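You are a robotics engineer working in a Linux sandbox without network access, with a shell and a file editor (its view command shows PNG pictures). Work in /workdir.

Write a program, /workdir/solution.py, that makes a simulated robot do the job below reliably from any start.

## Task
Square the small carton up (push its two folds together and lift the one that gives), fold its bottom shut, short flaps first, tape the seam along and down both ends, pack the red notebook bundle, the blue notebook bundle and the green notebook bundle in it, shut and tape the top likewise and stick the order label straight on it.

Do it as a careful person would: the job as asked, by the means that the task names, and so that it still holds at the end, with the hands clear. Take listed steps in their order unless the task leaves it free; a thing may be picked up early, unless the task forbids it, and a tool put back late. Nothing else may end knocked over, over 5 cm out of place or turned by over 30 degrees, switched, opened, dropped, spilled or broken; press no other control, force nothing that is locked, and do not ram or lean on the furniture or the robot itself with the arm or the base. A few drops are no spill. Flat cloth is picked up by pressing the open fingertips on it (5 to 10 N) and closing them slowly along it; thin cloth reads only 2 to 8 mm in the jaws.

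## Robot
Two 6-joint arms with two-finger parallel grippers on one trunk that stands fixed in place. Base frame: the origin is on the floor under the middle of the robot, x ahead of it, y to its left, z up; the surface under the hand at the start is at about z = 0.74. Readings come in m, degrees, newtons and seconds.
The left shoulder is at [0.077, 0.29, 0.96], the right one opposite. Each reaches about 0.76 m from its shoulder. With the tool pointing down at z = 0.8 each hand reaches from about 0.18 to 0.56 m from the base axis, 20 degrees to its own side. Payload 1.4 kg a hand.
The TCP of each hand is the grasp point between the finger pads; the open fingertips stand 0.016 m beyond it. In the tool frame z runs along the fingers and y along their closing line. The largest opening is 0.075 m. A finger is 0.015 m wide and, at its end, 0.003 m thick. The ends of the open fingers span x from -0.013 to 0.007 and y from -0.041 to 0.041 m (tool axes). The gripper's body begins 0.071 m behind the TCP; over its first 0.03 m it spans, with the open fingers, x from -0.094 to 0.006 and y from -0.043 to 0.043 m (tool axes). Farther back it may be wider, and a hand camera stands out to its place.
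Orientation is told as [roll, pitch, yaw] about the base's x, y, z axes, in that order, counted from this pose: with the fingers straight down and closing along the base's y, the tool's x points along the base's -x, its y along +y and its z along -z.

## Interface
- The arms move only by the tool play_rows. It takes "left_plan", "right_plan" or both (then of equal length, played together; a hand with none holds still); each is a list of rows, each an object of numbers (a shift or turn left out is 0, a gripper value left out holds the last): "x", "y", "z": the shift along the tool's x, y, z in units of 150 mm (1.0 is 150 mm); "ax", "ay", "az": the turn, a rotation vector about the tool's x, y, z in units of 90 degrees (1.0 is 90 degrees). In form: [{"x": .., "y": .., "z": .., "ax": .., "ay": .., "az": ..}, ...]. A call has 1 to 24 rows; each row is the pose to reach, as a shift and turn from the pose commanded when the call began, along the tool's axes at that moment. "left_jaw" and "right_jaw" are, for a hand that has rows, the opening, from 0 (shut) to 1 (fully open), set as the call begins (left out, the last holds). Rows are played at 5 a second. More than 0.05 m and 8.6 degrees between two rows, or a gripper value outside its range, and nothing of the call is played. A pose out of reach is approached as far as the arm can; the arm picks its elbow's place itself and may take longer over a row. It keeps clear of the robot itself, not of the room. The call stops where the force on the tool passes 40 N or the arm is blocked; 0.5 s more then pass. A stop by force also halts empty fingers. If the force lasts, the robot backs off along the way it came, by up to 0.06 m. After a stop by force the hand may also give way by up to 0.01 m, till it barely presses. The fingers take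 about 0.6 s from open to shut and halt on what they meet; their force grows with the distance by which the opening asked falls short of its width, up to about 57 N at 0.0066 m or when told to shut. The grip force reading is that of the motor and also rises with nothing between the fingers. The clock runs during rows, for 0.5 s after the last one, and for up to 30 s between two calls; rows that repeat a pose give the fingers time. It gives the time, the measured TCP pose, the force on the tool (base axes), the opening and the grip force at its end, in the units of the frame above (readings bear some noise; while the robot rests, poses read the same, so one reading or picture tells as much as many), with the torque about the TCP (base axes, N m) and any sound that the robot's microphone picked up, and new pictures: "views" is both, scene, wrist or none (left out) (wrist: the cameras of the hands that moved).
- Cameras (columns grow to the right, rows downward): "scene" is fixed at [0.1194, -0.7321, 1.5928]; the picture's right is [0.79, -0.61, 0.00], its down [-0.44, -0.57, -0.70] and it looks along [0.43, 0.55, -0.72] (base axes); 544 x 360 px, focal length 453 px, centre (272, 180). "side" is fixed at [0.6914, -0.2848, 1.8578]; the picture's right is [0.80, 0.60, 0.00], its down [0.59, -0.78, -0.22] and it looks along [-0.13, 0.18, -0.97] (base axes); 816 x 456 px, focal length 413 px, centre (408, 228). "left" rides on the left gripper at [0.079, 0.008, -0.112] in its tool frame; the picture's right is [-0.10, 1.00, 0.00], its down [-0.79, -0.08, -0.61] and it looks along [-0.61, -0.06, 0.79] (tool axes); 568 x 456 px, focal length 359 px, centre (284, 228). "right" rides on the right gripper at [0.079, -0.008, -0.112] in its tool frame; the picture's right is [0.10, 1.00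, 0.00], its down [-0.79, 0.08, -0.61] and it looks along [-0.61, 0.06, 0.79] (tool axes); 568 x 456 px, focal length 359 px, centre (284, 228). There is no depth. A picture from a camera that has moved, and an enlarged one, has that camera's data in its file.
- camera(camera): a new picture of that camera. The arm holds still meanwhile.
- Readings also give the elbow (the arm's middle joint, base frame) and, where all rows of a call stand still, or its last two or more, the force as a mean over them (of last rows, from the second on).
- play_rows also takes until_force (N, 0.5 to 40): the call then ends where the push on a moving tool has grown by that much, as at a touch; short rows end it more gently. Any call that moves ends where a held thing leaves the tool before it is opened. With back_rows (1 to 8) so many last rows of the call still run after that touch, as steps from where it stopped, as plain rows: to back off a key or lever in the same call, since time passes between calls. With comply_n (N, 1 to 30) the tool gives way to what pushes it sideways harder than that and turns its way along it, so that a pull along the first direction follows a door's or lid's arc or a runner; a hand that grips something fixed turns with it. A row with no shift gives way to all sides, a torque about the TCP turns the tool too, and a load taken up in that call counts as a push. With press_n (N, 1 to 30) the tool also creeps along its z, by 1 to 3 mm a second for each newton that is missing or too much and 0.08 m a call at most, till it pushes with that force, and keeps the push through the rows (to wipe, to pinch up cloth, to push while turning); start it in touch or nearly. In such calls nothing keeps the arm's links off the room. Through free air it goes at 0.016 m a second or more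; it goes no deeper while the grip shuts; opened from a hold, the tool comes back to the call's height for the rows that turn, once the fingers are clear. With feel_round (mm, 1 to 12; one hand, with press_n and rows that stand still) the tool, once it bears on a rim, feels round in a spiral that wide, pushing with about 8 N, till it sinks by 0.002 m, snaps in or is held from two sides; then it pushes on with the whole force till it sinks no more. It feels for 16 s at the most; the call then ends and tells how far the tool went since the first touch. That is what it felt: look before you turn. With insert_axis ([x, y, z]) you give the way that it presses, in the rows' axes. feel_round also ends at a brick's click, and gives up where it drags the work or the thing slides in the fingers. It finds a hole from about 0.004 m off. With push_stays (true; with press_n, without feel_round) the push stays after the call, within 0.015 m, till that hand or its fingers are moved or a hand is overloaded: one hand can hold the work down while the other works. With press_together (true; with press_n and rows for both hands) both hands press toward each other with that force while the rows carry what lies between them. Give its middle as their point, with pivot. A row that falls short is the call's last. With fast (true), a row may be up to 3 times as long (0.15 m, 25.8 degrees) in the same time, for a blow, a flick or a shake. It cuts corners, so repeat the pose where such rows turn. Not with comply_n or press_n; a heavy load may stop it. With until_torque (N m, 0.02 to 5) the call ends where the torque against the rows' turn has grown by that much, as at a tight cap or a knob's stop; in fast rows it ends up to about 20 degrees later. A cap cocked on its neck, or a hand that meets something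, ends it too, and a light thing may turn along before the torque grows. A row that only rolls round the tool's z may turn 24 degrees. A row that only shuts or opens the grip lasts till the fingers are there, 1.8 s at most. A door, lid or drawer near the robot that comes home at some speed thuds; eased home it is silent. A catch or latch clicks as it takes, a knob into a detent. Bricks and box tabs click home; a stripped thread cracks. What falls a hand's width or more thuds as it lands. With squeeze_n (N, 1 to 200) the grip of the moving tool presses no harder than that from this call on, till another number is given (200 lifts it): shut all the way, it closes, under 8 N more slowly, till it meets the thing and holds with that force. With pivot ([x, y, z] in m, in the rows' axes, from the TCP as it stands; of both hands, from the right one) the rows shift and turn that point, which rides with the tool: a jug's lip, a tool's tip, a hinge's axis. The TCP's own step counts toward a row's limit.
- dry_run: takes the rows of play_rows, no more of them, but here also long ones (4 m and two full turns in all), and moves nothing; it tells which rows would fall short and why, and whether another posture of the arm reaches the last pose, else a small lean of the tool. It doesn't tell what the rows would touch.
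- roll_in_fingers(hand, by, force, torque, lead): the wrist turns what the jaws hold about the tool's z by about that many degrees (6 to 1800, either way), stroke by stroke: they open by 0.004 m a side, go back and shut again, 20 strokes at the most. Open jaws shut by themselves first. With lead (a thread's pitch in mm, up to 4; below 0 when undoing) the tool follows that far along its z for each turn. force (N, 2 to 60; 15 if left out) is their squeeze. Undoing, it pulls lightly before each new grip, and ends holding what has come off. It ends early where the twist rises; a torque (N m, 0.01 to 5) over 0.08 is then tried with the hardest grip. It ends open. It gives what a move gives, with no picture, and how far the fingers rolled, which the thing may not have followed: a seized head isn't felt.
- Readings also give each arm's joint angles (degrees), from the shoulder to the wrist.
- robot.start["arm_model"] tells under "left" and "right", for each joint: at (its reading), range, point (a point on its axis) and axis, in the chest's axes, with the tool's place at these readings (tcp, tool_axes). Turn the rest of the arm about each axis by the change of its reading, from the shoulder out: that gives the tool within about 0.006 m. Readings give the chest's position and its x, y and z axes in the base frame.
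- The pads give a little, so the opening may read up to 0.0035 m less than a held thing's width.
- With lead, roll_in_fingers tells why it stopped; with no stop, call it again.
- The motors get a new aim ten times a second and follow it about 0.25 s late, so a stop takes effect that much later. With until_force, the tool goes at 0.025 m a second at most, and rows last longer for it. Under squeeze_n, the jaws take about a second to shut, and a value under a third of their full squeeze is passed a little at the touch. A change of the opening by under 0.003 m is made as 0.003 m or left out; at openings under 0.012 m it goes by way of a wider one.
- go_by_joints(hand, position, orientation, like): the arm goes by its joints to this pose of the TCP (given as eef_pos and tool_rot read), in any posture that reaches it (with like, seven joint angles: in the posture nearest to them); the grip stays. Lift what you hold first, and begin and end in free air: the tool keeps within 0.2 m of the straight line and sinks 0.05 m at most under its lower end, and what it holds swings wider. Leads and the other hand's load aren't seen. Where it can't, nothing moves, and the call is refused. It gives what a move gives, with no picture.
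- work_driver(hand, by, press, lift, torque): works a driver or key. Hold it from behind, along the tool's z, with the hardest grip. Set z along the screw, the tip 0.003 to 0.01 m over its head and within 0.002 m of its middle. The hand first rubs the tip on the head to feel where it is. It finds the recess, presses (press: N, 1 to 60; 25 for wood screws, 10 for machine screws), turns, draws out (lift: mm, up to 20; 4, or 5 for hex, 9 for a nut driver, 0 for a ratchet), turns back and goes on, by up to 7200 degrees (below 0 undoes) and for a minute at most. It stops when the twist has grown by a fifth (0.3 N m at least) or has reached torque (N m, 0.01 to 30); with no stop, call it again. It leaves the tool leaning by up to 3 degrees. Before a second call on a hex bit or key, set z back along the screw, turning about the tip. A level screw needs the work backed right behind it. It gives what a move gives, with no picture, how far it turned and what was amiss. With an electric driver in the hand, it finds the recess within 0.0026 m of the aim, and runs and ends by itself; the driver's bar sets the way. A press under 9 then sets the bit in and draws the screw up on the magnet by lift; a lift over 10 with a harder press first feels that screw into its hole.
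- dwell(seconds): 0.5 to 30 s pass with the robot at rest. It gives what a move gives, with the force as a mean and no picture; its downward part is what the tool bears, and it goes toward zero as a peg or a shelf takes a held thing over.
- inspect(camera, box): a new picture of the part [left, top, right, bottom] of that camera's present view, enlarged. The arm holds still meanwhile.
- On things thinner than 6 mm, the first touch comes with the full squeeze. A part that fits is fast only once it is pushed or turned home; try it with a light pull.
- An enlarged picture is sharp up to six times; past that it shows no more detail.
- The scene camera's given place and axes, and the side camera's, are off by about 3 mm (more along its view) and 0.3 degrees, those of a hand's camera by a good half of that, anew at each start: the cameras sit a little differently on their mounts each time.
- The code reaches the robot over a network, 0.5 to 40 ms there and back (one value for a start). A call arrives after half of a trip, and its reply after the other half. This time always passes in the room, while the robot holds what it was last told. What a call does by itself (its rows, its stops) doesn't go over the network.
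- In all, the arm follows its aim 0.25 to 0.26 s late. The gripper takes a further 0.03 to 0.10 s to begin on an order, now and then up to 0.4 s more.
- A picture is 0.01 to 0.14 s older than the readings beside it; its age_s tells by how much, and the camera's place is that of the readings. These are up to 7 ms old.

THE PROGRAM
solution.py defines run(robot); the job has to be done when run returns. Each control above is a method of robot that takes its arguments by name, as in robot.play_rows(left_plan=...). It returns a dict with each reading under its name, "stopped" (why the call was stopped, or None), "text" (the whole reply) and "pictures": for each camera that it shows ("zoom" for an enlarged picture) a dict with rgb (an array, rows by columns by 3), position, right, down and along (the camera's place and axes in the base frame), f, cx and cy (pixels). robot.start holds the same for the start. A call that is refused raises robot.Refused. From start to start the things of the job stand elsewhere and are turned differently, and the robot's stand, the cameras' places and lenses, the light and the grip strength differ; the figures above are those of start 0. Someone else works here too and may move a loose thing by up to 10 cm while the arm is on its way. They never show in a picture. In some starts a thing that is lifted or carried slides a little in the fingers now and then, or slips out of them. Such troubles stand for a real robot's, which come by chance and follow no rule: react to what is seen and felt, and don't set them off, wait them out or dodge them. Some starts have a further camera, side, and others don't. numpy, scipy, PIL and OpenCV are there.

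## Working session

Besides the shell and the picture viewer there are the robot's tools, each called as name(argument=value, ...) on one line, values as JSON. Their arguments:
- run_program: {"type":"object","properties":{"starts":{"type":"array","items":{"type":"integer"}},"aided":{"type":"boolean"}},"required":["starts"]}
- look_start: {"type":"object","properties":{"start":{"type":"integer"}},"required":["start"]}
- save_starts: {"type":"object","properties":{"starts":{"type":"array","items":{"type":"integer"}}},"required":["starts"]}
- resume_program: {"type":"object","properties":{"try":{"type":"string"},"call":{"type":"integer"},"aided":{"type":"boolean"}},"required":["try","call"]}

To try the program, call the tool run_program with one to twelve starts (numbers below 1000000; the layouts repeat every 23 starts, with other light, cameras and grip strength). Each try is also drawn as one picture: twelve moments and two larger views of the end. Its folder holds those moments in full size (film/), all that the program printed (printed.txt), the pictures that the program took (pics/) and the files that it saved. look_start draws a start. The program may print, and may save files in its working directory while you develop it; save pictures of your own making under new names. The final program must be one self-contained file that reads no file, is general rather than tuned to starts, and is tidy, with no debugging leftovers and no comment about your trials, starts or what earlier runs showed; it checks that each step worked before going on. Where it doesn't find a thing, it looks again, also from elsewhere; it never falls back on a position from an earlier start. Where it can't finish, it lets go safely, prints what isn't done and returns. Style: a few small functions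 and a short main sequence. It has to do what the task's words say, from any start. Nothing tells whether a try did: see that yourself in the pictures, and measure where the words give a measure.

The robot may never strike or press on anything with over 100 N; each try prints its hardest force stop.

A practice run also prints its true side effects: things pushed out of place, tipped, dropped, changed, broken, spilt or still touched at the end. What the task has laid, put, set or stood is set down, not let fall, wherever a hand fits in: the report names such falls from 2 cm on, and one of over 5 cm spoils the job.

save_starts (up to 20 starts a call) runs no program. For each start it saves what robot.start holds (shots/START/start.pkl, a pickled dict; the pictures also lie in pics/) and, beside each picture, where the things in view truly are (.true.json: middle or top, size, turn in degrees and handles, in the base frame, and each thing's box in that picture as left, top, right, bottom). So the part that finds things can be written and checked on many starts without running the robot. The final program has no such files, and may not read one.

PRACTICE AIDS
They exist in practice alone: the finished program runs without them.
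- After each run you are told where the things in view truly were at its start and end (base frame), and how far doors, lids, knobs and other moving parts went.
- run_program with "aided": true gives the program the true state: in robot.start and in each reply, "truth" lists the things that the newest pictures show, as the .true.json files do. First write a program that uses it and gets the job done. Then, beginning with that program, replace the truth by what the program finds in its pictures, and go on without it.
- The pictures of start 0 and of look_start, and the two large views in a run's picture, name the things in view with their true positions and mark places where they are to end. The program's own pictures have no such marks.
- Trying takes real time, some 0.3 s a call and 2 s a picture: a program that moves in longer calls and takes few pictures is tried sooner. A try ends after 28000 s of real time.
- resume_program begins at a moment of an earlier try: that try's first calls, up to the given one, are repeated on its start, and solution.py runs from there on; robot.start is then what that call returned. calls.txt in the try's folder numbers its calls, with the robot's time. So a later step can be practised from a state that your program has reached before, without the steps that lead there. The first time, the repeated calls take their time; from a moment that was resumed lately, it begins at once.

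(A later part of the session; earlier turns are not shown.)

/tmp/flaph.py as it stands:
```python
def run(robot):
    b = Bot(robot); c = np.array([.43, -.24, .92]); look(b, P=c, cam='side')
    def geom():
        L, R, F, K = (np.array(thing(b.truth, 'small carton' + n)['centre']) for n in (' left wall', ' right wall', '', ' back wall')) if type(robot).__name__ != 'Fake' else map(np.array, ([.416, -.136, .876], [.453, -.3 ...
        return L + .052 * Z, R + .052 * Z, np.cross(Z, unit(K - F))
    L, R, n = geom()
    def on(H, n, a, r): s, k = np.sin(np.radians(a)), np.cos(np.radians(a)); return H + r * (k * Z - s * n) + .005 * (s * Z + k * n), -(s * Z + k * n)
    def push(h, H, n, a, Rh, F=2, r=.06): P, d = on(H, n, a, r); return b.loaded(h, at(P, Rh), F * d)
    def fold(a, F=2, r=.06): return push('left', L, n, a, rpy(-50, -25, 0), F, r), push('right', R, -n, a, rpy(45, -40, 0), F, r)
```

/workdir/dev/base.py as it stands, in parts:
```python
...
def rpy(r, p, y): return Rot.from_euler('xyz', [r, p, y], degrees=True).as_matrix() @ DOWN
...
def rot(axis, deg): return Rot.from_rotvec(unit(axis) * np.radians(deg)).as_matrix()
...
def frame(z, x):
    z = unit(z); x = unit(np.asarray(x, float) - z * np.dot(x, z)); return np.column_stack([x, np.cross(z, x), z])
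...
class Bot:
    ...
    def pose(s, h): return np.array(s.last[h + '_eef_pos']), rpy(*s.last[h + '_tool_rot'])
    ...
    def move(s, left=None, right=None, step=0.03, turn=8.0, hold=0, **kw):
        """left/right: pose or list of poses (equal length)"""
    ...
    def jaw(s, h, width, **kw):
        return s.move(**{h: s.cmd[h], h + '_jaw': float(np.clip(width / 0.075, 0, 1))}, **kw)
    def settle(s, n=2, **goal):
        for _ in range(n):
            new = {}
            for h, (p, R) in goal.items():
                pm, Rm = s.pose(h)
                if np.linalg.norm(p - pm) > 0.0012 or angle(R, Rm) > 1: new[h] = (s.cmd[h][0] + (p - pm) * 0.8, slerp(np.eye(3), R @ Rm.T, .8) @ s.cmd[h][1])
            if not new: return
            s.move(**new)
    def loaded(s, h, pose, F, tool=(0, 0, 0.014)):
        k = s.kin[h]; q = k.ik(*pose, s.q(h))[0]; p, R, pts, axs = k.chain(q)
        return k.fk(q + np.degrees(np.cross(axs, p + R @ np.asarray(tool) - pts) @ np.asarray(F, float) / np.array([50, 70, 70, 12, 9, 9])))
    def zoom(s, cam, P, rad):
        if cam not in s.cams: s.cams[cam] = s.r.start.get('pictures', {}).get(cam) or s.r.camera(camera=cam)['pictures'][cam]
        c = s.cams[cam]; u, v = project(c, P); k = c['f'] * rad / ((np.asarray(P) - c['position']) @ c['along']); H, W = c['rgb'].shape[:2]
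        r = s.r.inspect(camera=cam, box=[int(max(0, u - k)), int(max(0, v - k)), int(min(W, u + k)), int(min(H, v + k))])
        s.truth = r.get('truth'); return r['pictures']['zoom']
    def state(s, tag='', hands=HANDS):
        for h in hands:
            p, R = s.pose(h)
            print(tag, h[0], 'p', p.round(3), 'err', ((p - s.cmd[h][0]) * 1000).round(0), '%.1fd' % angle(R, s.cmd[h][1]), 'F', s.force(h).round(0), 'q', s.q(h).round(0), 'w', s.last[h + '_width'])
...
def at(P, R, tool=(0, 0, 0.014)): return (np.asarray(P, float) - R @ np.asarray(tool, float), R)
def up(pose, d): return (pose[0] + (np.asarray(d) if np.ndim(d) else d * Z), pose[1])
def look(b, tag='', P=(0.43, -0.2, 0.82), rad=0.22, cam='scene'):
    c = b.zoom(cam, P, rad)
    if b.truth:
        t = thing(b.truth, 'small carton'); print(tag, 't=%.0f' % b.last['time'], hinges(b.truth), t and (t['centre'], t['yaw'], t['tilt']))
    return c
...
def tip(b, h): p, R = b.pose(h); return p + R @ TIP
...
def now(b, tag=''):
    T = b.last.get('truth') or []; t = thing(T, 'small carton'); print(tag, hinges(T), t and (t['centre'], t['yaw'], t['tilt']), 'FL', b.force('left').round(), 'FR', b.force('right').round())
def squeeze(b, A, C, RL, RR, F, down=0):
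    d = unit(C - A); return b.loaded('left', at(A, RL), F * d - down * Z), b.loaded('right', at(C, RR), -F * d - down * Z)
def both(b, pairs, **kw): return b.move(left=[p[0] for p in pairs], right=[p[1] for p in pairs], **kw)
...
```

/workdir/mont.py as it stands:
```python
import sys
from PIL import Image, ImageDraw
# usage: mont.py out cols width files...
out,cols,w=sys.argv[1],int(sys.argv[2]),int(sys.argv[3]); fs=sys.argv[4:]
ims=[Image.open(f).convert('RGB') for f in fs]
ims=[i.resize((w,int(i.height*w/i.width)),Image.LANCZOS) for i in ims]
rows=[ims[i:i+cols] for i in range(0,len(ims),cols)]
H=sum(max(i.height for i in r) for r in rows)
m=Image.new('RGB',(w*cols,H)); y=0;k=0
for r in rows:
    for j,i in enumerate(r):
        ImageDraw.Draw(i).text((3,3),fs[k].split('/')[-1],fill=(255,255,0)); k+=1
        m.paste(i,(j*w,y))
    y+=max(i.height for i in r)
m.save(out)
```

resume_program(try="029_start2", call=68, aided=true)

```text
start 2: the program ran to its end; ended at 143 s after 10 calls; force stops 0; side effects: none; picture: runs/030_start2/film.png
truly, at the start (base frame, m): small carton middle [0.435, -0.145, 0.742], turned -90.0 degrees; notebook bundle middle [0.307, 0.012, 0.786], turned 97.0 degrees; small carton inside top [0.385, -0.145, 0.823], turned -90.0 degrees; notebook bundle middle [0.405, 0.132, 0.786], turned -90.0 degrees; notebook bundle middle [0.492, 0.283, 0.786], turned 27.0 degrees; order label middle [0.59, 0.1, 0.815], turned -90.0 degrees; small carton left bottom flap middle [0.343, -0.115, 0.748], turned to 0.0 degrees (shut 90.0, open 0.0); small carton front bottom flap middle [0.339, -0.145, 0.742], turned to 0.0 degrees (shut 90.0, open 0.0); small carton left wall middle [0.435, -0.115, 0.748], turned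 to 2.0 degrees (shut 90.0, open 0.0); small carton back bottom flap middle [0.339, -0.305, 0.751], turned to 0.0 degrees (shut 90.0, open 0.0); small carton left top flap middle [0.527, -0.115, 0.748], turned to 0.0 degrees (shut 90.0, open 0.0); small carton right bottom flap middle [0.343, -0.335, 0.745], turned to -0.0 degrees (shut 90.0, open 0.0); small carton back wall middle [0.435, -0.305, 0.751], turned to 178.0 degrees (shut 90.0, open 0.0); small carton front top flap middle [0.531, -0.145, 0.742], turned to 0.0 degrees (shut 90.0, open 0.0); label feeder middle [0.616, 0.1, 0.777], turned -90.0 degrees; small carton right wall middle [0.435, -0.335, 0.745], turned to 2.0 degrees (shut 90.0, open 0.0)
truly, at the end (base frame, m): small carton middle [0.285, -0.288, 0.876], turned -31.0 degrees; notebook bundle middle [0.333, 0.257, 0.786], turned 92.0 degrees; small carton inside top [0.327, -0.218, 0.926], turned -31.0 degrees; notebook bundle middle [0.405, 0.132, 0.786], turned -90.0 degrees; notebook bundle middle [0.492, 0.283, 0.786], turned 27.0 degrees; order label middle [0.59, 0.1, 0.815], turned -90.0 degrees; small carton back bottom flap middle [0.416, -0.191, 0.973], turned to -0.2 degrees (shut 90.0, open 0.0); small carton right bottom flap middle [0.446, -0.296, 0.969], turned to 1.5 degrees (shut 90.0, open 0.0); small carton back wall middle [0.416, -0.191, 0.876], turned to 113.3 degrees (shut 90.0, open 0.0); small carton right wall middle [0.447, -0.297, 0.876], turned to 66.7 degrees (shut 90.0, open 0.0); small carton left bottom flap middle [0.255, -0.183, 0.969], turned to 1.0 degrees (shut 90.0, open 0.0); small carton front bottom flap middle [0.285, -0.289, 0.973], turned to -0.7 degrees (shut 90.0, open 0.0); small carton left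 wall middle [0.255, -0.182, 0.876], turned to 66.7 degrees (shut 90.0, open 0.0); small carton back top flap middle [0.416, -0.19, 0.78], turned to -0.6 degrees (shut 90.0, open 0.0); small carton right top flap middle [0.447, -0.297, 0.784], turned to -0.0 degrees (shut 90.0, open 0.0); small carton left top flap middle [0.255, -0.182, 0.784], turned to 0.4 degrees (shut 90.0, open 0.0)
truly, parts that move: small carton left bottom flap turns from 90 (shut) to 0 (open) degrees: 0 at the start, 0 to 4.1 on the way, 1 at the end; small carton front bottom flap turns from 90 (shut) to 0 (open) degrees: 0 at the start, -0.7 to 0.7 on the way, -0.7 at the end; small carton left wall turns from 90 (shut) to 0 (open) degrees: 2 at the start, 2 to 79.8 on the way, 66.7 at the end; small carton back bottom flap turns from 90 (shut) to 0 (open) degrees: 0 at the start, -0.2 to 0 on the way, -0.2 at the end; small carton left top flap turns from 90 (shut) to 0 (open) degrees: 0 at the start, 0 to 1.4 on the way, 0.4 at the end; small carton right bottom flap turns from 90 (shut) to 0 (open) degrees: -0 at the start, -0 to 3.2 on the way, 1.5 at the end; small carton back wall turns from 90 (shut) to 0 (open) degrees: 178 at the start, 100.2 to 178 on the way, 113.3 at the end; small carton front top flap turns from 90 (shut) to 0 (open) degrees: 0 at the start, 0 to 0 on the way, 0 at the end
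 t=132 kbf=0 ktf=0 kw=107 fbf=0 lbf=0 ltf=0 lw=72 rbf=0 rtf=0 rw=72 ([0.353, -0.236, 0.876], -80.0, 90)
30 kbf=0 ktf=0 kw=127 fbf=0 lbf=4 ltf=0 lw=52 rbf=3 rtf=0 rw=52 ([0.319, -0.252, 0.876], -48.0, 90) FL [-4.  6. -2.] FR [ 4. -5.  1.]
60 kbf=0 ktf=0 kw=124 fbf=0 lbf=1 ltf=0 lw=55 rbf=1 rtf=0 rw=55 ([0.301, -0.28, 0.876], -28.0, 90) FL [-3.  5. -1.] FR [ 3. -4.  1.]
90 kbf=0 ktf=0 kw=120 fbf=0 lbf=1 ltf=0 lw=59 rbf=2 rtf=0 rw=59 ([0.29, -0.289, 0.876], -27.0, 90) FL [1. 1. 3.] FR [ 2. -4.  3.]
100 kbf=0 ktf=0 kw=118 fbf=0 lbf=1 ltf=0 lw=61 rbf=1 rtf=0 rw=61 ([0.288, -0.288, 0.876], -28.0, 90) FL [0. 0. 1.] FR [ 0. -2.  2.]
 t=140 kbf=0 ktf=0 kw=118 fbf=0 lbf=1 ltf=0 lw=61 rbf=1 rtf=0 rw=61 ([0.288, -0.288, 0.876], -28.0, 90)
 t=143 kbf=0 ktf=0 kw=113 fbf=0 lbf=1 ltf=0 lw=66 rbf=1 rtf=0 rw=66 ([0.285, -0.288, 0.876], -31.0, 90)
```

```bash
cd /workdir; cat > last.sh <<'E'
#!/bin/bash
# montage of the last N pictures of the last run: last.sh cols width N [pattern]
d=$(ls -d runs/* | sort -V | tail -1); python3 mont.py 2>/dev/null /tmp/m.png ${1:-3} ${2:-544} $(ls $d/pics/*.png | sort -V | grep -v '/000_' | grep -E "${4:-zoom}" | tail -${3:-3})
E
./last.sh 2 600 2
```

```text
(no output)
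```

View /tmp/m.png

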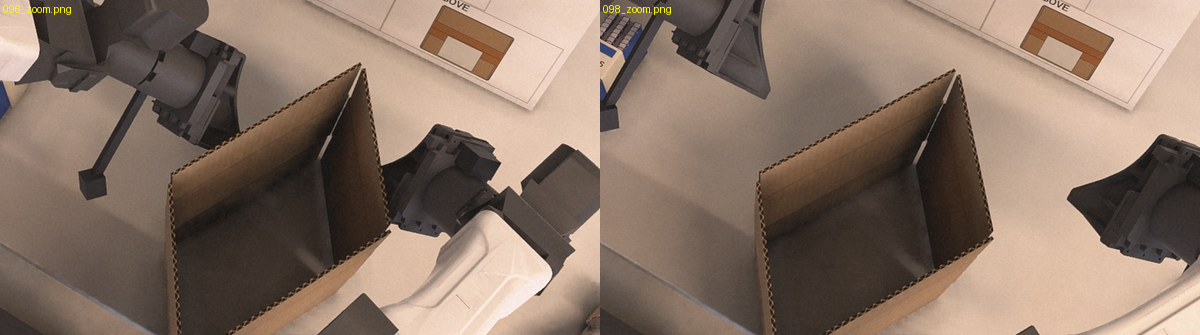

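```bash
cd /workdir; cat /tmp/flaph.py - <<'E' | python3 dev/mk.py 029
    w = np.cross(n, Z); RL, RR = rpy(-60, 0, 20), rpy(60, 0, -45)
    A, C = L - .04 * w + .06 * Z + .004 * n, R + .04 * w + .06 * Z - .004 * n
    both(b, [squeeze(b, A + .03 * n, C - .03 * n, RL, RR, 0)]); both(b, [squeeze(b, A + .005 * n, C - .005 * n, RL, RR, 0)])
    b.settle(left=at(A, RL), right=at(C, RR)); now(b, 'at'); look(b, P=c, cam='side', rad=.17)
    for F in (1.5, 3, 4.5, 6, 8):
        both(b, [squeeze(b, A, C, RL, RR, F)], step=.005); now(b, F); print((tip(b, 'left') - A).round(3), (tip(b, 'right') - C).round(3))
        if F in (3, 6, 8): b.zoom('side', c, .17)
E
```

```text
fake ok
resume 029_start2 68 131.9 131.8
```

resume_program(try="029_start2", call=68, aided=true)

```text
start 2: the program ran to its end; ended at 141 s after 15 calls; force stops 0; side effects: order carton left bottom is still touched; order carton right bottom is still touched; picture: runs/031_start2/film.png
truly, at the start (base frame, m): small carton middle [0.435, -0.145, 0.742], turned -90.0 degrees; notebook bundle middle [0.307, 0.012, 0.786], turned 97.0 degrees; small carton inside top [0.385, -0.145, 0.823], turned -90.0 degrees; notebook bundle middle [0.405, 0.132, 0.786], turned -90.0 degrees; notebook bundle middle [0.492, 0.283, 0.786], turned 27.0 degrees; order label middle [0.59, 0.1, 0.815], turned -90.0 degrees; small carton left bottom flap middle [0.343, -0.115, 0.748], turned to 0.0 degrees (shut 90.0, open 0.0); small carton front bottom flap middle [0.339, -0.145, 0.742], turned to 0.0 degrees (shut 90.0, open 0.0); small carton left wall middle [0.435, -0.115, 0.748], turned to 2.0 degrees (shut 90.0, open 0.0); small carton back bottom flap middle [0.339, -0.305,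 0.751], turned to 0.0 degrees (shut 90.0, open 0.0); small carton left top flap middle [0.527, -0.115, 0.748], turned to 0.0 degrees (shut 90.0, open 0.0); small carton right bottom flap middle [0.343, -0.335, 0.745], turned to -0.0 degrees (shut 90.0, open 0.0); small carton back wall middle [0.435, -0.305, 0.751], turned to 178.0 degrees (shut 90.0, open 0.0); small carton front top flap middle [0.531, -0.145, 0.742], turned to 0.0 degrees (shut 90.0, open 0.0); label feeder middle [0.616, 0.1, 0.777], turned -90.0 degrees; small carton right wall middle [0.435, -0.335, 0.745], turned to 2.0 degrees (shut 90.0, open 0.0)
truly, at the end (base frame, m): small carton middle [0.373, -0.246, 0.876], turned -59.0 degrees; notebook bundle middle [0.333, 0.257, 0.786], turned 92.0 degrees; small carton inside top [0.443, -0.204, 0.926], turned -59.0 degrees; notebook bundle middle [0.405, 0.132, 0.786], turned -90.0 degrees; notebook bundle middle [0.492, 0.283, 0.786], turned 27.0 degrees; order label middle [0.59, 0.1, 0.815], turned -90.0 degrees; small carton left bottom flap middle [0.395, -0.13, 0.969], turned to 3.2 degrees (shut 90.0, open 0.0); small carton right bottom flap middle [0.509, -0.317, 0.969], turned to 3.1 degrees (shut 90.0, open 0.0); small carton right wall middle [0.509, -0.319, 0.876], turned to 74.4 degrees (shut 90.0, open 0.0); small carton front bottom flap middle [0.374, -0.246, 0.973], turned to 0.7 degrees (shut 90.0, open 0.0); small carton left wall middle [0.394, -0.127, 0.876], turned to 74.4 degrees (shut 90.0, open 0.0); small carton back bottom flap middle [0.53, -0.201, 0.973], turned to -0.0 degrees (shut 90.0, open 0.0); small carton back wall middle [0.53, -0.201, 0.876], turned to 105.6 degrees (shut 90.0, open 0.0); small carton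 right top flap middle [0.509, -0.319, 0.784], turned to -0.0 degrees (shut 90.0, open 0.0); small carton left top flap middle [0.395, -0.128, 0.784], turned to 0.4 degrees (shut 90.0, open 0.0); small carton front top flap middle [0.374, -0.246, 0.78], turned to 0.7 degrees (shut 90.0, open 0.0)
truly, parts that move: small carton left bottom flap turns from 90 (shut) to 0 (open) degrees: 0 at the start, 0 to 3.2 on the way, 3.2 at the end; small carton front bottom flap turns from 90 (shut) to 0 (open) degrees: 0 at the start, 0 to 0.7 on the way, 0.7 at the end; small carton left wall turns from 90 (shut) to 0 (open) degrees: 2 at the start, 2 to 74.4 on the way, 74.4 at the end; small carton back bottom flap turns from 90 (shut) to 0 (open) degrees: 0 at the start, 0 to 0 on the way, -0 at the end; small carton left top flap turns from 90 (shut) to 0 (open) degrees: 0 at the start, 0 to 0.4 on the way, 0.4 at the end; small carton right bottom flap turns from 90 (shut) to 0 (open) degrees: -0 at the start, -0 to 3.1 on the way, 3.1 at the end; small carton back wall turns from 90 (shut) to 0 (open) degrees: 178 at the start, 105.6 to 178 on the way, 105.6 at the end; small carton front top flap turns from 90 (shut) to 0 (open) degrees: 0 at the start, 0 to 0.7 on the way, 0.7 at the end
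 t=132 kbf=0 ktf=0 kw=107 fbf=0 lbf=0 ltf=0 lw=72 rbf=0 rtf=0 rw=72 ([0.353, -0.236, 0.876], -80.0, 90)
at kbf=0 ktf=0 kw=107 fbf=0 lbf=0 ltf=0 lw=73 rbf=0 rtf=0 rw=73 ([0.354, -0.235, 0.876], -80.0, 90) FL [-4.  4. -0.] FR [ 3. -4.  0.]
 t=136 kbf=0 ktf=0 kw=107 fbf=0 lbf=0 ltf=0 lw=73 rbf=0 rtf=0 rw=73 ([0.354, -0.235, 0.876], -80.0, 90)
1.5 kbf=0 ktf=0 kw=106 fbf=0 lbf=0 ltf=0 lw=73 rbf=0 rtf=0 rw=73 ([0.355, -0.235, 0.876], -79.0, 90) FL [-2.  2. -2.] FR [-0. -2. -0.]
[ 0.002 -0.     0.001] [-0.001  0.003 -0.   ]
3 kbf=0 ktf=0 kw=105 fbf=0 lbf=0 ltf=0 lw=74 rbf=0 rtf=0 rw=74 ([0.359, -0.238, 0.876], -76.0, 90) FL [-1.  2. -1.] FR [ 1. -2.  1.]
[ 0.003 -0.002  0.002] [-0.004  0.01   0.001]
4.5 kbf=0 kw=105 fbf=0 ftf=0 lbf=0 ltf=0 lw=74 rbf=0 rtf=0 rw=74 ([0.364, -0.241, 0.876], -70.0, 90) FL [-0.  3. -1.] FR [-0. -0. -1.]
[ 0.004 -0.003  0.005] [-0.006  0.018  0.003]
6 kbf=0 ktf=0 kw=105 fbf=0 lbf=0 ltf=0 lw=74 rbf=1 rtf=0 rw=74 ([0.368, -0.244, 0.876], -65.0, 90) FL [2. 0. 0.] FR [ 5. -6.  0.]
[ 0.007 -0.006  0.012] [-0.008  0.025  0.002]
8 kbf=0 kw=105 fbf=0 ftf=0 lbf=3 ltf=0 lw=74 rbf=3 rtf=0 rw=74 ([0.373, -0.246, 0.876], -59.0, 90) FL [-0.  3. -1.] FR [ 4. -6.  2.]
[ 0.008 -0.009  0.016] [-0.012  0.033  0.005]
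```

```bash
cd /workdir; ./last.sh 2 600 4
```

```text
(no output)
```

View /tmp/m.png

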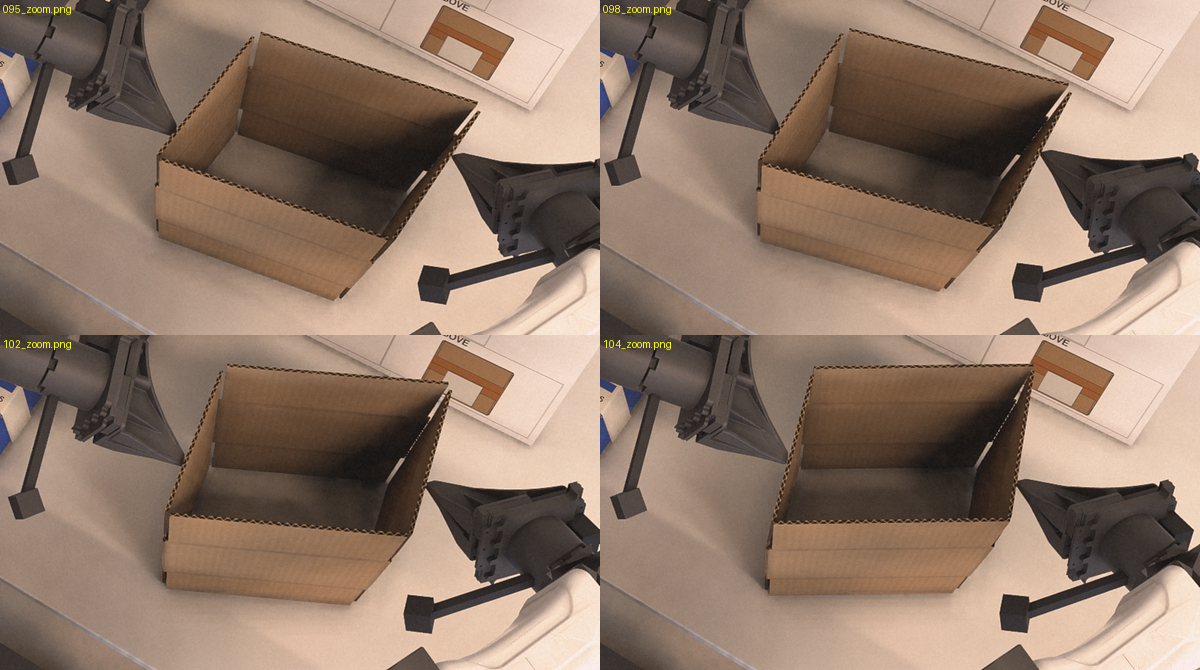

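```bash
cd /workdir; cat /tmp/flaph.py - <<'E' | V=1 python3 dev/mk.py 029 | grep -E "FAKE|fake|pin"
    w = np.cross(n, Z); RR = rpy(60, 0, -45); u = rot(Z, 10) @ Y
    T = (np.array([.354, -.235, .975]) + .03 * u, frame(-u * .6 - Z * .8, u))
    b.move(left=[up(b.cmd['left'], (-.05, .08, .12)), (T[0] - .09 * T[1][:, 2], T[1])]); b.move(left=b.cmd['left'], left_jaw=.6)
    b.move(left=T); b.settle(left=T); b.jaw('left', 0, hold=2); b.state('pin', ['left']); now(b)
    C = R + .02 * w + .06 * Z - .004 * n
    b.move(right=[at(C - .03 * n, RR), at(C, RR)]); look(b, P=c, cam='side', rad=.17)
    for F in (2, 4, 6, 8, 10, 13):
        b.move(right=b.loaded('right', at(C, RR), F * n), step=.005); now(b, F); print((tip(b, 'right') - C).round(3))
        if F in (4, 8, 13): b.zoom('side', c, .17)
E
```

```text
pin l p [ 0.349 -0.205  0.975] err [0. 0. 0.] 0.0d F [ 2. -2. -0.] q [ 58.  62.  16.  67.  77. -18.] w 0.0
fake ok
```

resume_program(try="029_start2", call=68, aided=true)

```text
start 2: the program ran to its end; ended at 150 s after 19 calls; force stops 0; side effects: order carton right bottom is still touched; order carton front bottom is still touched; picture: runs/032_start2/film.png
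truly, at the start (base frame, m): small carton middle [0.435, -0.145, 0.742], turned -90.0 degrees; notebook bundle middle [0.307, 0.012, 0.786], turned 97.0 degrees; small carton inside top [0.385, -0.145, 0.823], turned -90.0 degrees; notebook bundle middle [0.405, 0.132, 0.786], turned -90.0 degrees; notebook bundle middle [0.492, 0.283, 0.786], turned 27.0 degrees; order label middle [0.59, 0.1, 0.815], turned -90.0 degrees; small carton left bottom flap middle [0.343, -0.115, 0.748], turned to 0.0 degrees (shut 90.0, open 0.0); small carton front bottom flap middle [0.339, -0.145, 0.742], turned to 0.0 degrees (shut 90.0, open 0.0); small carton left wall middle [0.435, -0.115, 0.748], turned to 2.0 degrees (shut 90.0, open 0.0); small carton back bottom flap middle [0.339, -0.305, 0.751], turned to 0.0 degrees (shut 90.0, open 0.0); small carton left top flap middle [0.527, -0.115, 0.748], turned to 0.0 degrees (shut 90.0, open 0.0); small carton right bottom flap middle [0.343, -0.335, 0.745], turned to -0.0 degrees (shut 90.0, open 0.0); small carton back wall middle [0.435, -0.305, 0.751], turned to 178.0 degrees (shut 90.0, open 0.0); small carton front top flap middle [0.531, -0.145, 0.742], turned to 0.0 degrees (shut 90.0, open 0.0); label feeder middle [0.616, 0.1, 0.777], turned -90.0 degrees; small carton right wall middle [0.435, -0.335, 0.745], turned to 2.0 degrees (shut 90.0, open 0.0)
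truly, at the end (base frame, m): small carton middle [0.352, -0.233, 0.88], turned -79.0 degrees; notebook bundle middle [0.333, 0.257, 0.786], turned 92.0 degrees; small carton inside top [0.433, -0.217, 0.928], turned -79.0 degrees; notebook bundle middle [0.405, 0.132, 0.786], turned -90.0 degrees; notebook bundle middle [0.492, 0.283, 0.786], turned 27.0 degrees; order label middle [0.59, 0.1, 0.815], turned -90.0 degrees; small carton front bottom flap middle [0.354, -0.233, 0.976], turned to 0.1 degrees (shut 90.0, open 0.0); small carton right bottom flap middle [0.449, -0.307, 0.97], turned to 4.1 degrees (shut 90.0, open 0.0); small carton right wall middle [0.449, -0.309, 0.878], turned to 102.9 degrees (shut 90.0, open 0.0); small carton left bottom flap middle [0.408, -0.091, 0.972], turned to -0.0 degrees (shut 90.0, open 0.0); small carton left wall middle [0.406, -0.09, 0.88], turned to 102.9 degrees (shut 90.0, open 0.0); small carton back bottom flap middle [0.504, -0.168, 0.974], turned to -0.0 degrees (shut 90.0, open 0.0); small carton back wall middle [0.502, -0.167, 0.877], turned to 77.1 degrees (shut 90.0, open 0.0); small carton front top flap middle [0.351, -0.232, 0.784], turned to 0.7 degrees (shut 90.0, open 0.0); small carton right top flap middle [0.447, -0.309, 0.785], turned to -0.0 degrees (shut 90.0, open 0.0); small carton left top flap middle [0.404, -0.09, 0.787], turned to 0.4 degrees (shut 90.0, open 0.0)
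truly, parts that move: small carton left bottom flap turns from 90 (shut) to 0 (open) degrees: 0 at the start, 0 to 0 on the way, -0 at the end; small carton front bottom flap turns from 90 (shut) to 0 (open) degrees: 0 at the start, 0 to 1 on the way, 0.1 at the end; small carton left wall turns from 90 (shut) to 0 (open) degrees: 2 at the start, 2 to 102.9 on the way, 102.9 at the end; small carton back bottom flap turns from 90 (shut) to 0 (open) degrees: 0 at the start, 0 to 0 on the way, -0 at the end; small carton left top flap turns from 90 (shut) to 0 (open) degrees: 0 at the start, 0 to 0.4 on the way, 0.4 at the end; small carton right bottom flap turns from 90 (shut) to 0 (open) degrees: -0 at the start, -0 to 4.1 on the way, 4.1 at the end; small carton back wall turns from 90 (shut) to 0 (open) degrees: 178 at the start, 77.1 to 178 on the way, 77.1 at the end; small carton front top flap turns from 90 (shut) to 0 (open) degrees: 0 at the start, 0 to 0.7 on the way, 0.7 at the end
 t=132 kbf=0 ktf=0 kw=107 fbf=0 lbf=0 ltf=0 lw=72 rbf=0 rtf=0 rw=72 ([0.353, -0.236, 0.876], -80.0, 90)
pin l p [ 0.35  -0.208  0.975] err [2. 0. 3.] 0.8d F [ 0. -1.  1.] q [ 58.  62.  17.  66.  77. -18.] w 0.0026
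 kbf=0 kw=107 fbf=1 ftf=0 lbf=0 ltf=0 lw=72 rbf=0 rtf=0 rw=72 ([0.355, -0.235, 0.876], -80.0, 90) FL [ 0. -1.  1.] FR [-6.  5. -1.]
 t=143 kbf=0 kw=107 fbf=0 ftf=0 lbf=0 ltf=0 lw=72 rbf=0 rtf=0 rw=72 ([0.354, -0.235, 0.878], -80.0, 90)
2 kbf=0 kw=104 fbf=0 ftf=0 lbf=0 ltf=0 lw=75 rbf=0 rtf=0 rw=75 ([0.354, -0.235, 0.879], -79.0, 91) FL [-0.  2.  0.] FR [ 2. -3.  0.]
[-0.001  0.005 -0.002]
4 kbf=0 kw=99 fbf=0 ftf=0 lbf=0 ltf=0 lw=81 rbf=0 rtf=0 rw=81 ([0.353, -0.235, 0.88], -79.0, 91) FL [-1.  2.  0.] FR [-1. -0. -2.]
[-0.001  0.015  0.   ]
6 kbf=0 kw=93 fbf=0 ftf=0 lbf=0 ltf=0 lw=86 rbf=1 rtf=0 rw=86 ([0.353, -0.234, 0.88], -79.0, 91) FL [-1.  1.  0.] FR [ 1. -3. -1.]
[-0.002  0.024  0.003]
8 kbf=0 kw=89 fbf=0 ftf=0 lbf=0 ltf=0 lw=90 rbf=2 rtf=0 rw=90 ([0.353, -0.234, 0.88], -79.0, 91) FL [-0.  2.  0.] FR [ 3. -6.  1.]
[-0.003  0.033  0.007]
10 kbf=0 kw=84 fbf=0 ftf=0 lbf=0 ltf=0 lw=96 rbf=2 rtf=0 rw=96 ([0.353, -0.233, 0.88], -79.0, 91) FL [-2.  2.  1.] FR [ 3. -4. -0.]
[-0.004  0.042  0.009]
13 kbf=0 kw=77 fbf=0 ftf=0 lbf=0 ltf=0 lw=102 rbf=4 rtf=0 rw=102 ([0.352, -0.233, 0.88], -79.0, 91) FL [-1.  3.  1.] FR [ 4. -5.  0.]
[-0.007  0.055  0.014]
```

```bash
cd /workdir; ./last.sh 2 600 4
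```

```text
(no output)
```

View /tmp/m.png

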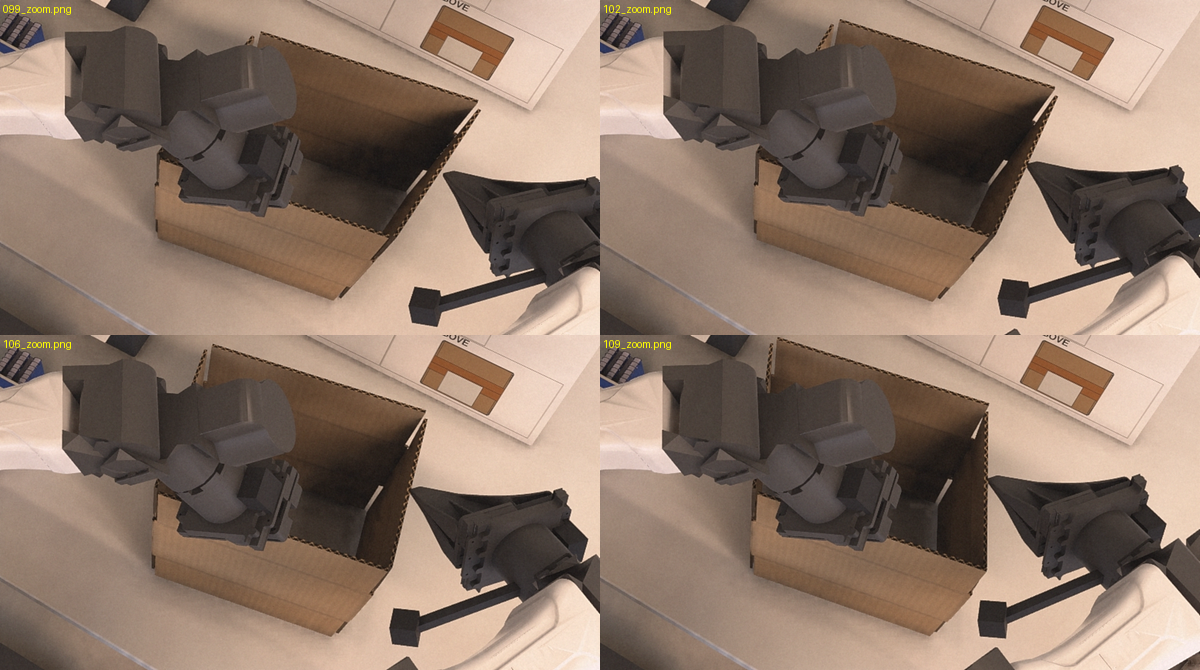

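```bash
cd /workdir
tail -14 runs/032_start2/calls.txt | tr '\n' ';'; cat > /tmp/flaph.py <<'E'
def run(robot):
    b = Bot(robot); c = np.array([.43, -.24, .92]); u = rot(Z, 11) @ Y; w = np.cross(u, Z); F0 = np.array([.353, -.235, .93])
    def on(H, n, a, r): s, k = np.sin(np.radians(a)), np.cos(np.radians(a)); return H + r * (k * Z - s * n) + .005 * (s * Z + k * n), -(s * Z + k * n)
    def push(h, H, n, a, Rh, F=2, r=.06): P, d = on(H, n, a, r); return b.loaded(h, at(P, Rh), F * d)
E
cat /tmp/flaph.py - <<'E' | python3 dev/mk.py 032 77
    H = F0 - .11 * u + .04 * w; RR = rpy(50, 0, -30); L0 = b.pose('left')
    b.move(right=[up(b.cmd['right'], -.02 * u), push('right', H, -u, -25, RR, 0)])
    for a, F in ((0, 3), (5, 4), (12, 5), (20, 5), (30, 5), (45, 4), (60, 4), (75, 4), (90, 4), (105, 4)):
        b.move(right=push('right', H, -u, a, RR, F), step=.006); now(b, a)
        if a in (30, 105): b.zoom('side', c, .17)
    b.move(right=[push('right', H, -u, a, RR, 0) for a in (90, 60, 30, 0)], step=.015); look(b, P=c, cam='side', rad=.17)
E
```

```text
74 139.2 s play_rows;75 139.9 s play_rows;76 141.3 s play_rows;77 143.4 s play_rows;78 143.4 s inspect;79 144.6 s play_rows;80 145.7 s play_rows;81 145.8 s inspect;82 146.9 s play_rows;83 147.9 s play_rows;84 147.9 s inspect;85 148.8 s play_rows;86 150.0 s play_rows;87 150.0 s inspect;fake ok
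resume 032_start2 77 143.4 143.4
```

resume_program(try="032_start2", call=77, aided=true)

```text
start 2: the program ran to its end; ended at 159 s after 16 calls; force stops 0; side effects: order carton front bottom is still touched; picture: runs/033_start2/film.png
truly, at the start (base frame, m): small carton middle [0.435, -0.145, 0.742], turned -90.0 degrees; notebook bundle middle [0.307, 0.012, 0.786], turned 97.0 degrees; small carton inside top [0.385, -0.145, 0.823], turned -90.0 degrees; notebook bundle middle [0.405, 0.132, 0.786], turned -90.0 degrees; notebook bundle middle [0.492, 0.283, 0.786], turned 27.0 degrees; order label middle [0.59, 0.1, 0.815], turned -90.0 degrees; small carton left bottom flap middle [0.343, -0.115, 0.748], turned to 0.0 degrees (shut 90.0, open 0.0); small carton front bottom flap middle [0.339, -0.145, 0.742], turned to 0.0 degrees (shut 90.0, open 0.0); small carton left wall middle [0.435, -0.115, 0.748], turned to 2.0 degrees (shut 90.0, open 0.0); small carton back bottom flap middle [0.339, -0.305, 0.751], turned to 0.0 degrees (shut 90.0, open 0.0); small carton left top flap middle [0.527, -0.115, 0.748], turned to 0.0 degrees (shut 90.0, open 0.0); small carton right bottom flap middle [0.343, -0.335, 0.745], turned to -0.0 degrees (shut 90.0, open 0.0); small carton back wall middle [0.435, -0.305, 0.751], turned to 178.0 degrees (shut 90.0, open 0.0); small carton front top flap middle [0.531, -0.145, 0.742], turned to 0.0 degrees (shut 90.0, open 0.0); label feeder middle [0.616, 0.1, 0.777], turned -90.0 degrees; small carton right wall middle [0.435, -0.335, 0.745], turned to 2.0 degrees (shut 90.0, open 0.0)
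truly, at the end (base frame, m): small carton middle [0.346, -0.229, 0.882], turned -80.0 degrees; notebook bundle middle [0.333, 0.257, 0.786], turned 92.0 degrees; notebook bundle middle [0.405, 0.132, 0.786], turned -90.0 degrees; notebook bundle middle [0.492, 0.283, 0.786], turned 27.0 degrees; order label middle [0.59, 0.1, 0.815], turned -90.0 degrees; small carton front bottom flap middle [0.349, -0.23, 0.978], turned to 0.6 degrees (shut 90.0, open 0.0); small carton right bottom flap middle [0.445, -0.31, 0.971], turned to 1.5 degrees (shut 90.0, open 0.0); small carton left bottom flap middle [0.405, -0.091, 0.974], turned to -0.0 degrees (shut 90.0, open 0.0); small carton right wall middle [0.444, -0.31, 0.878], turned to 100.0 degrees (shut 90.0, open 0.0); small carton left wall middle [0.402, -0.091, 0.881], turned to 100.0 degrees (shut 90.0, open 0.0); small carton back bottom flap middle [0.502, -0.173, 0.974], turned to -0.0 degrees (shut 90.0, open 0.0); small carton back wall middle [0.499, -0.172, 0.878], turned to 80.0 degrees (shut 90.0, open 0.0); small carton front top flap middle [0.344, -0.228, 0.785], turned to 1.4 degrees (shut 90.0, open 0.0); small carton right top flap middle [0.441, -0.309, 0.786], turned to -0.0 degrees (shut 90.0, open 0.0); small carton left top flap middle [0.4, -0.09, 0.789], turned to 0.4 degrees (shut 90.0, open 0.0); small carton back top flap middle [0.497, -0.171, 0.782], turned to 0.1 degrees (shut 90.0, open 0.0)
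truly, parts that move: small carton left bottom flap turns from 90 (shut) to 0 (open) degrees: 0 at the start, 0 to 0 on the way, -0 at the end; small carton front bottom flap turns from 90 (shut) to 0 (open) degrees: 0 at the start, -0.3 to 1 on the way, 0.6 at the end; small carton left wall turns from 90 (shut) to 0 (open) degrees: 2 at the start, 2 to 124.5 on the way, 100 at the end; small carton back bottom flap turns from 90 (shut) to 0 (open) degrees: 0 at the start, 0 to 0 on the way, -0 at the end; small carton left top flap turns from 90 (shut) to 0 (open) degrees: 0 at the start, 0 to 0.4 on the way, 0.4 at the end; small carton right bottom flap turns from 90 (shut) to 0 (open) degrees: -0 at the start, -0 to 9.9 on the way, 1.5 at the end; small carton back wall turns from 90 (shut) to 0 (open) degrees: 178 at the start, 55.5 to 178 on the way, 80 at the end; small carton front top flap turns from 90 (shut) to 0 (open) degrees: 0 at the start, 0 to 3.1 on the way, 1.4 at the end
0 kbf=0 kw=99 fbf=0 ftf=0 lbf=0 ltf=0 lw=80 rbf=6 rtf=0 rw=80 ([0.354, -0.229, 0.88], -79.0, 90) FL [-1.  3.  1.] FR [ 3. -6.  2.]
5 kbf=0 kw=89 fbf=0 ftf=0 lbf=0 ltf=0 lw=90 rbf=7 rtf=0 rw=90 ([0.353, -0.226, 0.879], -79.0, 90) FL [-1.  3.  2.] FR [ 3. -6.  2.]
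12 kbf=0 kw=80 fbf=0 ftf=0 lbf=0 ltf=0 lw=99 rbf=9 rtf=0 rw=99 ([0.352, -0.225, 0.879], -79.0, 90) FL [-1.  3.  1.] FR [ 6. -9.  2.]
20 kbf=0 kw=80 fbf=0 ftf=0 lbf=0 ltf=0 lw=99 rbf=9 rtf=0 rw=99 ([0.351, -0.223, 0.88], -79.0, 90) FL [-2.  4.  3.] FR [ 5. -8.  1.]
30 kbf=0 kw=80 fbf=0 ftf=0 lbf=0 ltf=0 lw=99 rbf=9 rtf=0 rw=99 ([0.35, -0.222, 0.88], -79.0, 90) FL [-2.  4.  2.] FR [ 5. -9.  2.]
45 kbf=0 ktf=0 kw=78 fbf=0 ftf=0 lbf=0 ltf=0 lw=101 rbf=9 rtf=0 rw=101 ([0.35, -0.221, 0.881], -79.0, 90) FL [-2.  6.  3.] FR [ 5. -9.  3.]
60 kbf=0 ktf=0 kw=76 fbf=0 ftf=0 lbf=0 ltf=0 lw=104 rbf=9 rtf=0 rw=104 ([0.35, -0.219, 0.881], -79.0, 91) FL [-1.  5.  3.] FR [  6. -10.   2.]
75 kbf=0 ktf=0 kw=74 fbf=0 ftf=0 lbf=0 ltf=0 lw=105 rbf=5 rtf=0 rw=105 ([0.35, -0.219, 0.881], -79.0, 91) FL [-2.  4.  3.] FR [ 5. -8.  1.]
90 kbf=0 ktf=0 kw=55 fbf=0 ftf=2 lbf=0 ltf=0 lw=124 rbf=3 rtf=0 rw=124 ([0.348, -0.219, 0.881], -79.0, 91) FL [-2.  4.  3.] FR [ 3. -4.  4.]
105 kbf=0 ktf=0 kw=56 fbf=0 ftf=3 lbf=0 ltf=0 lw=123 rbf=3 rtf=0 rw=123 ([0.347, -0.22, 0.881], -79.0, 92) FL [-1.  3.  3.] FR [ 3. -2.  4.]
 t=159 kbf=0 ktf=0 kw=80 fbf=0 ftf=1 lbf=0 ltf=0 lw=100 rbf=1 rtf=0 rw=100 ([0.346, -0.229, 0.882], -80.0, 91)
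```

```bash
cd /workdir; ./last.sh 3 520 3
```

```text
(no output)
```

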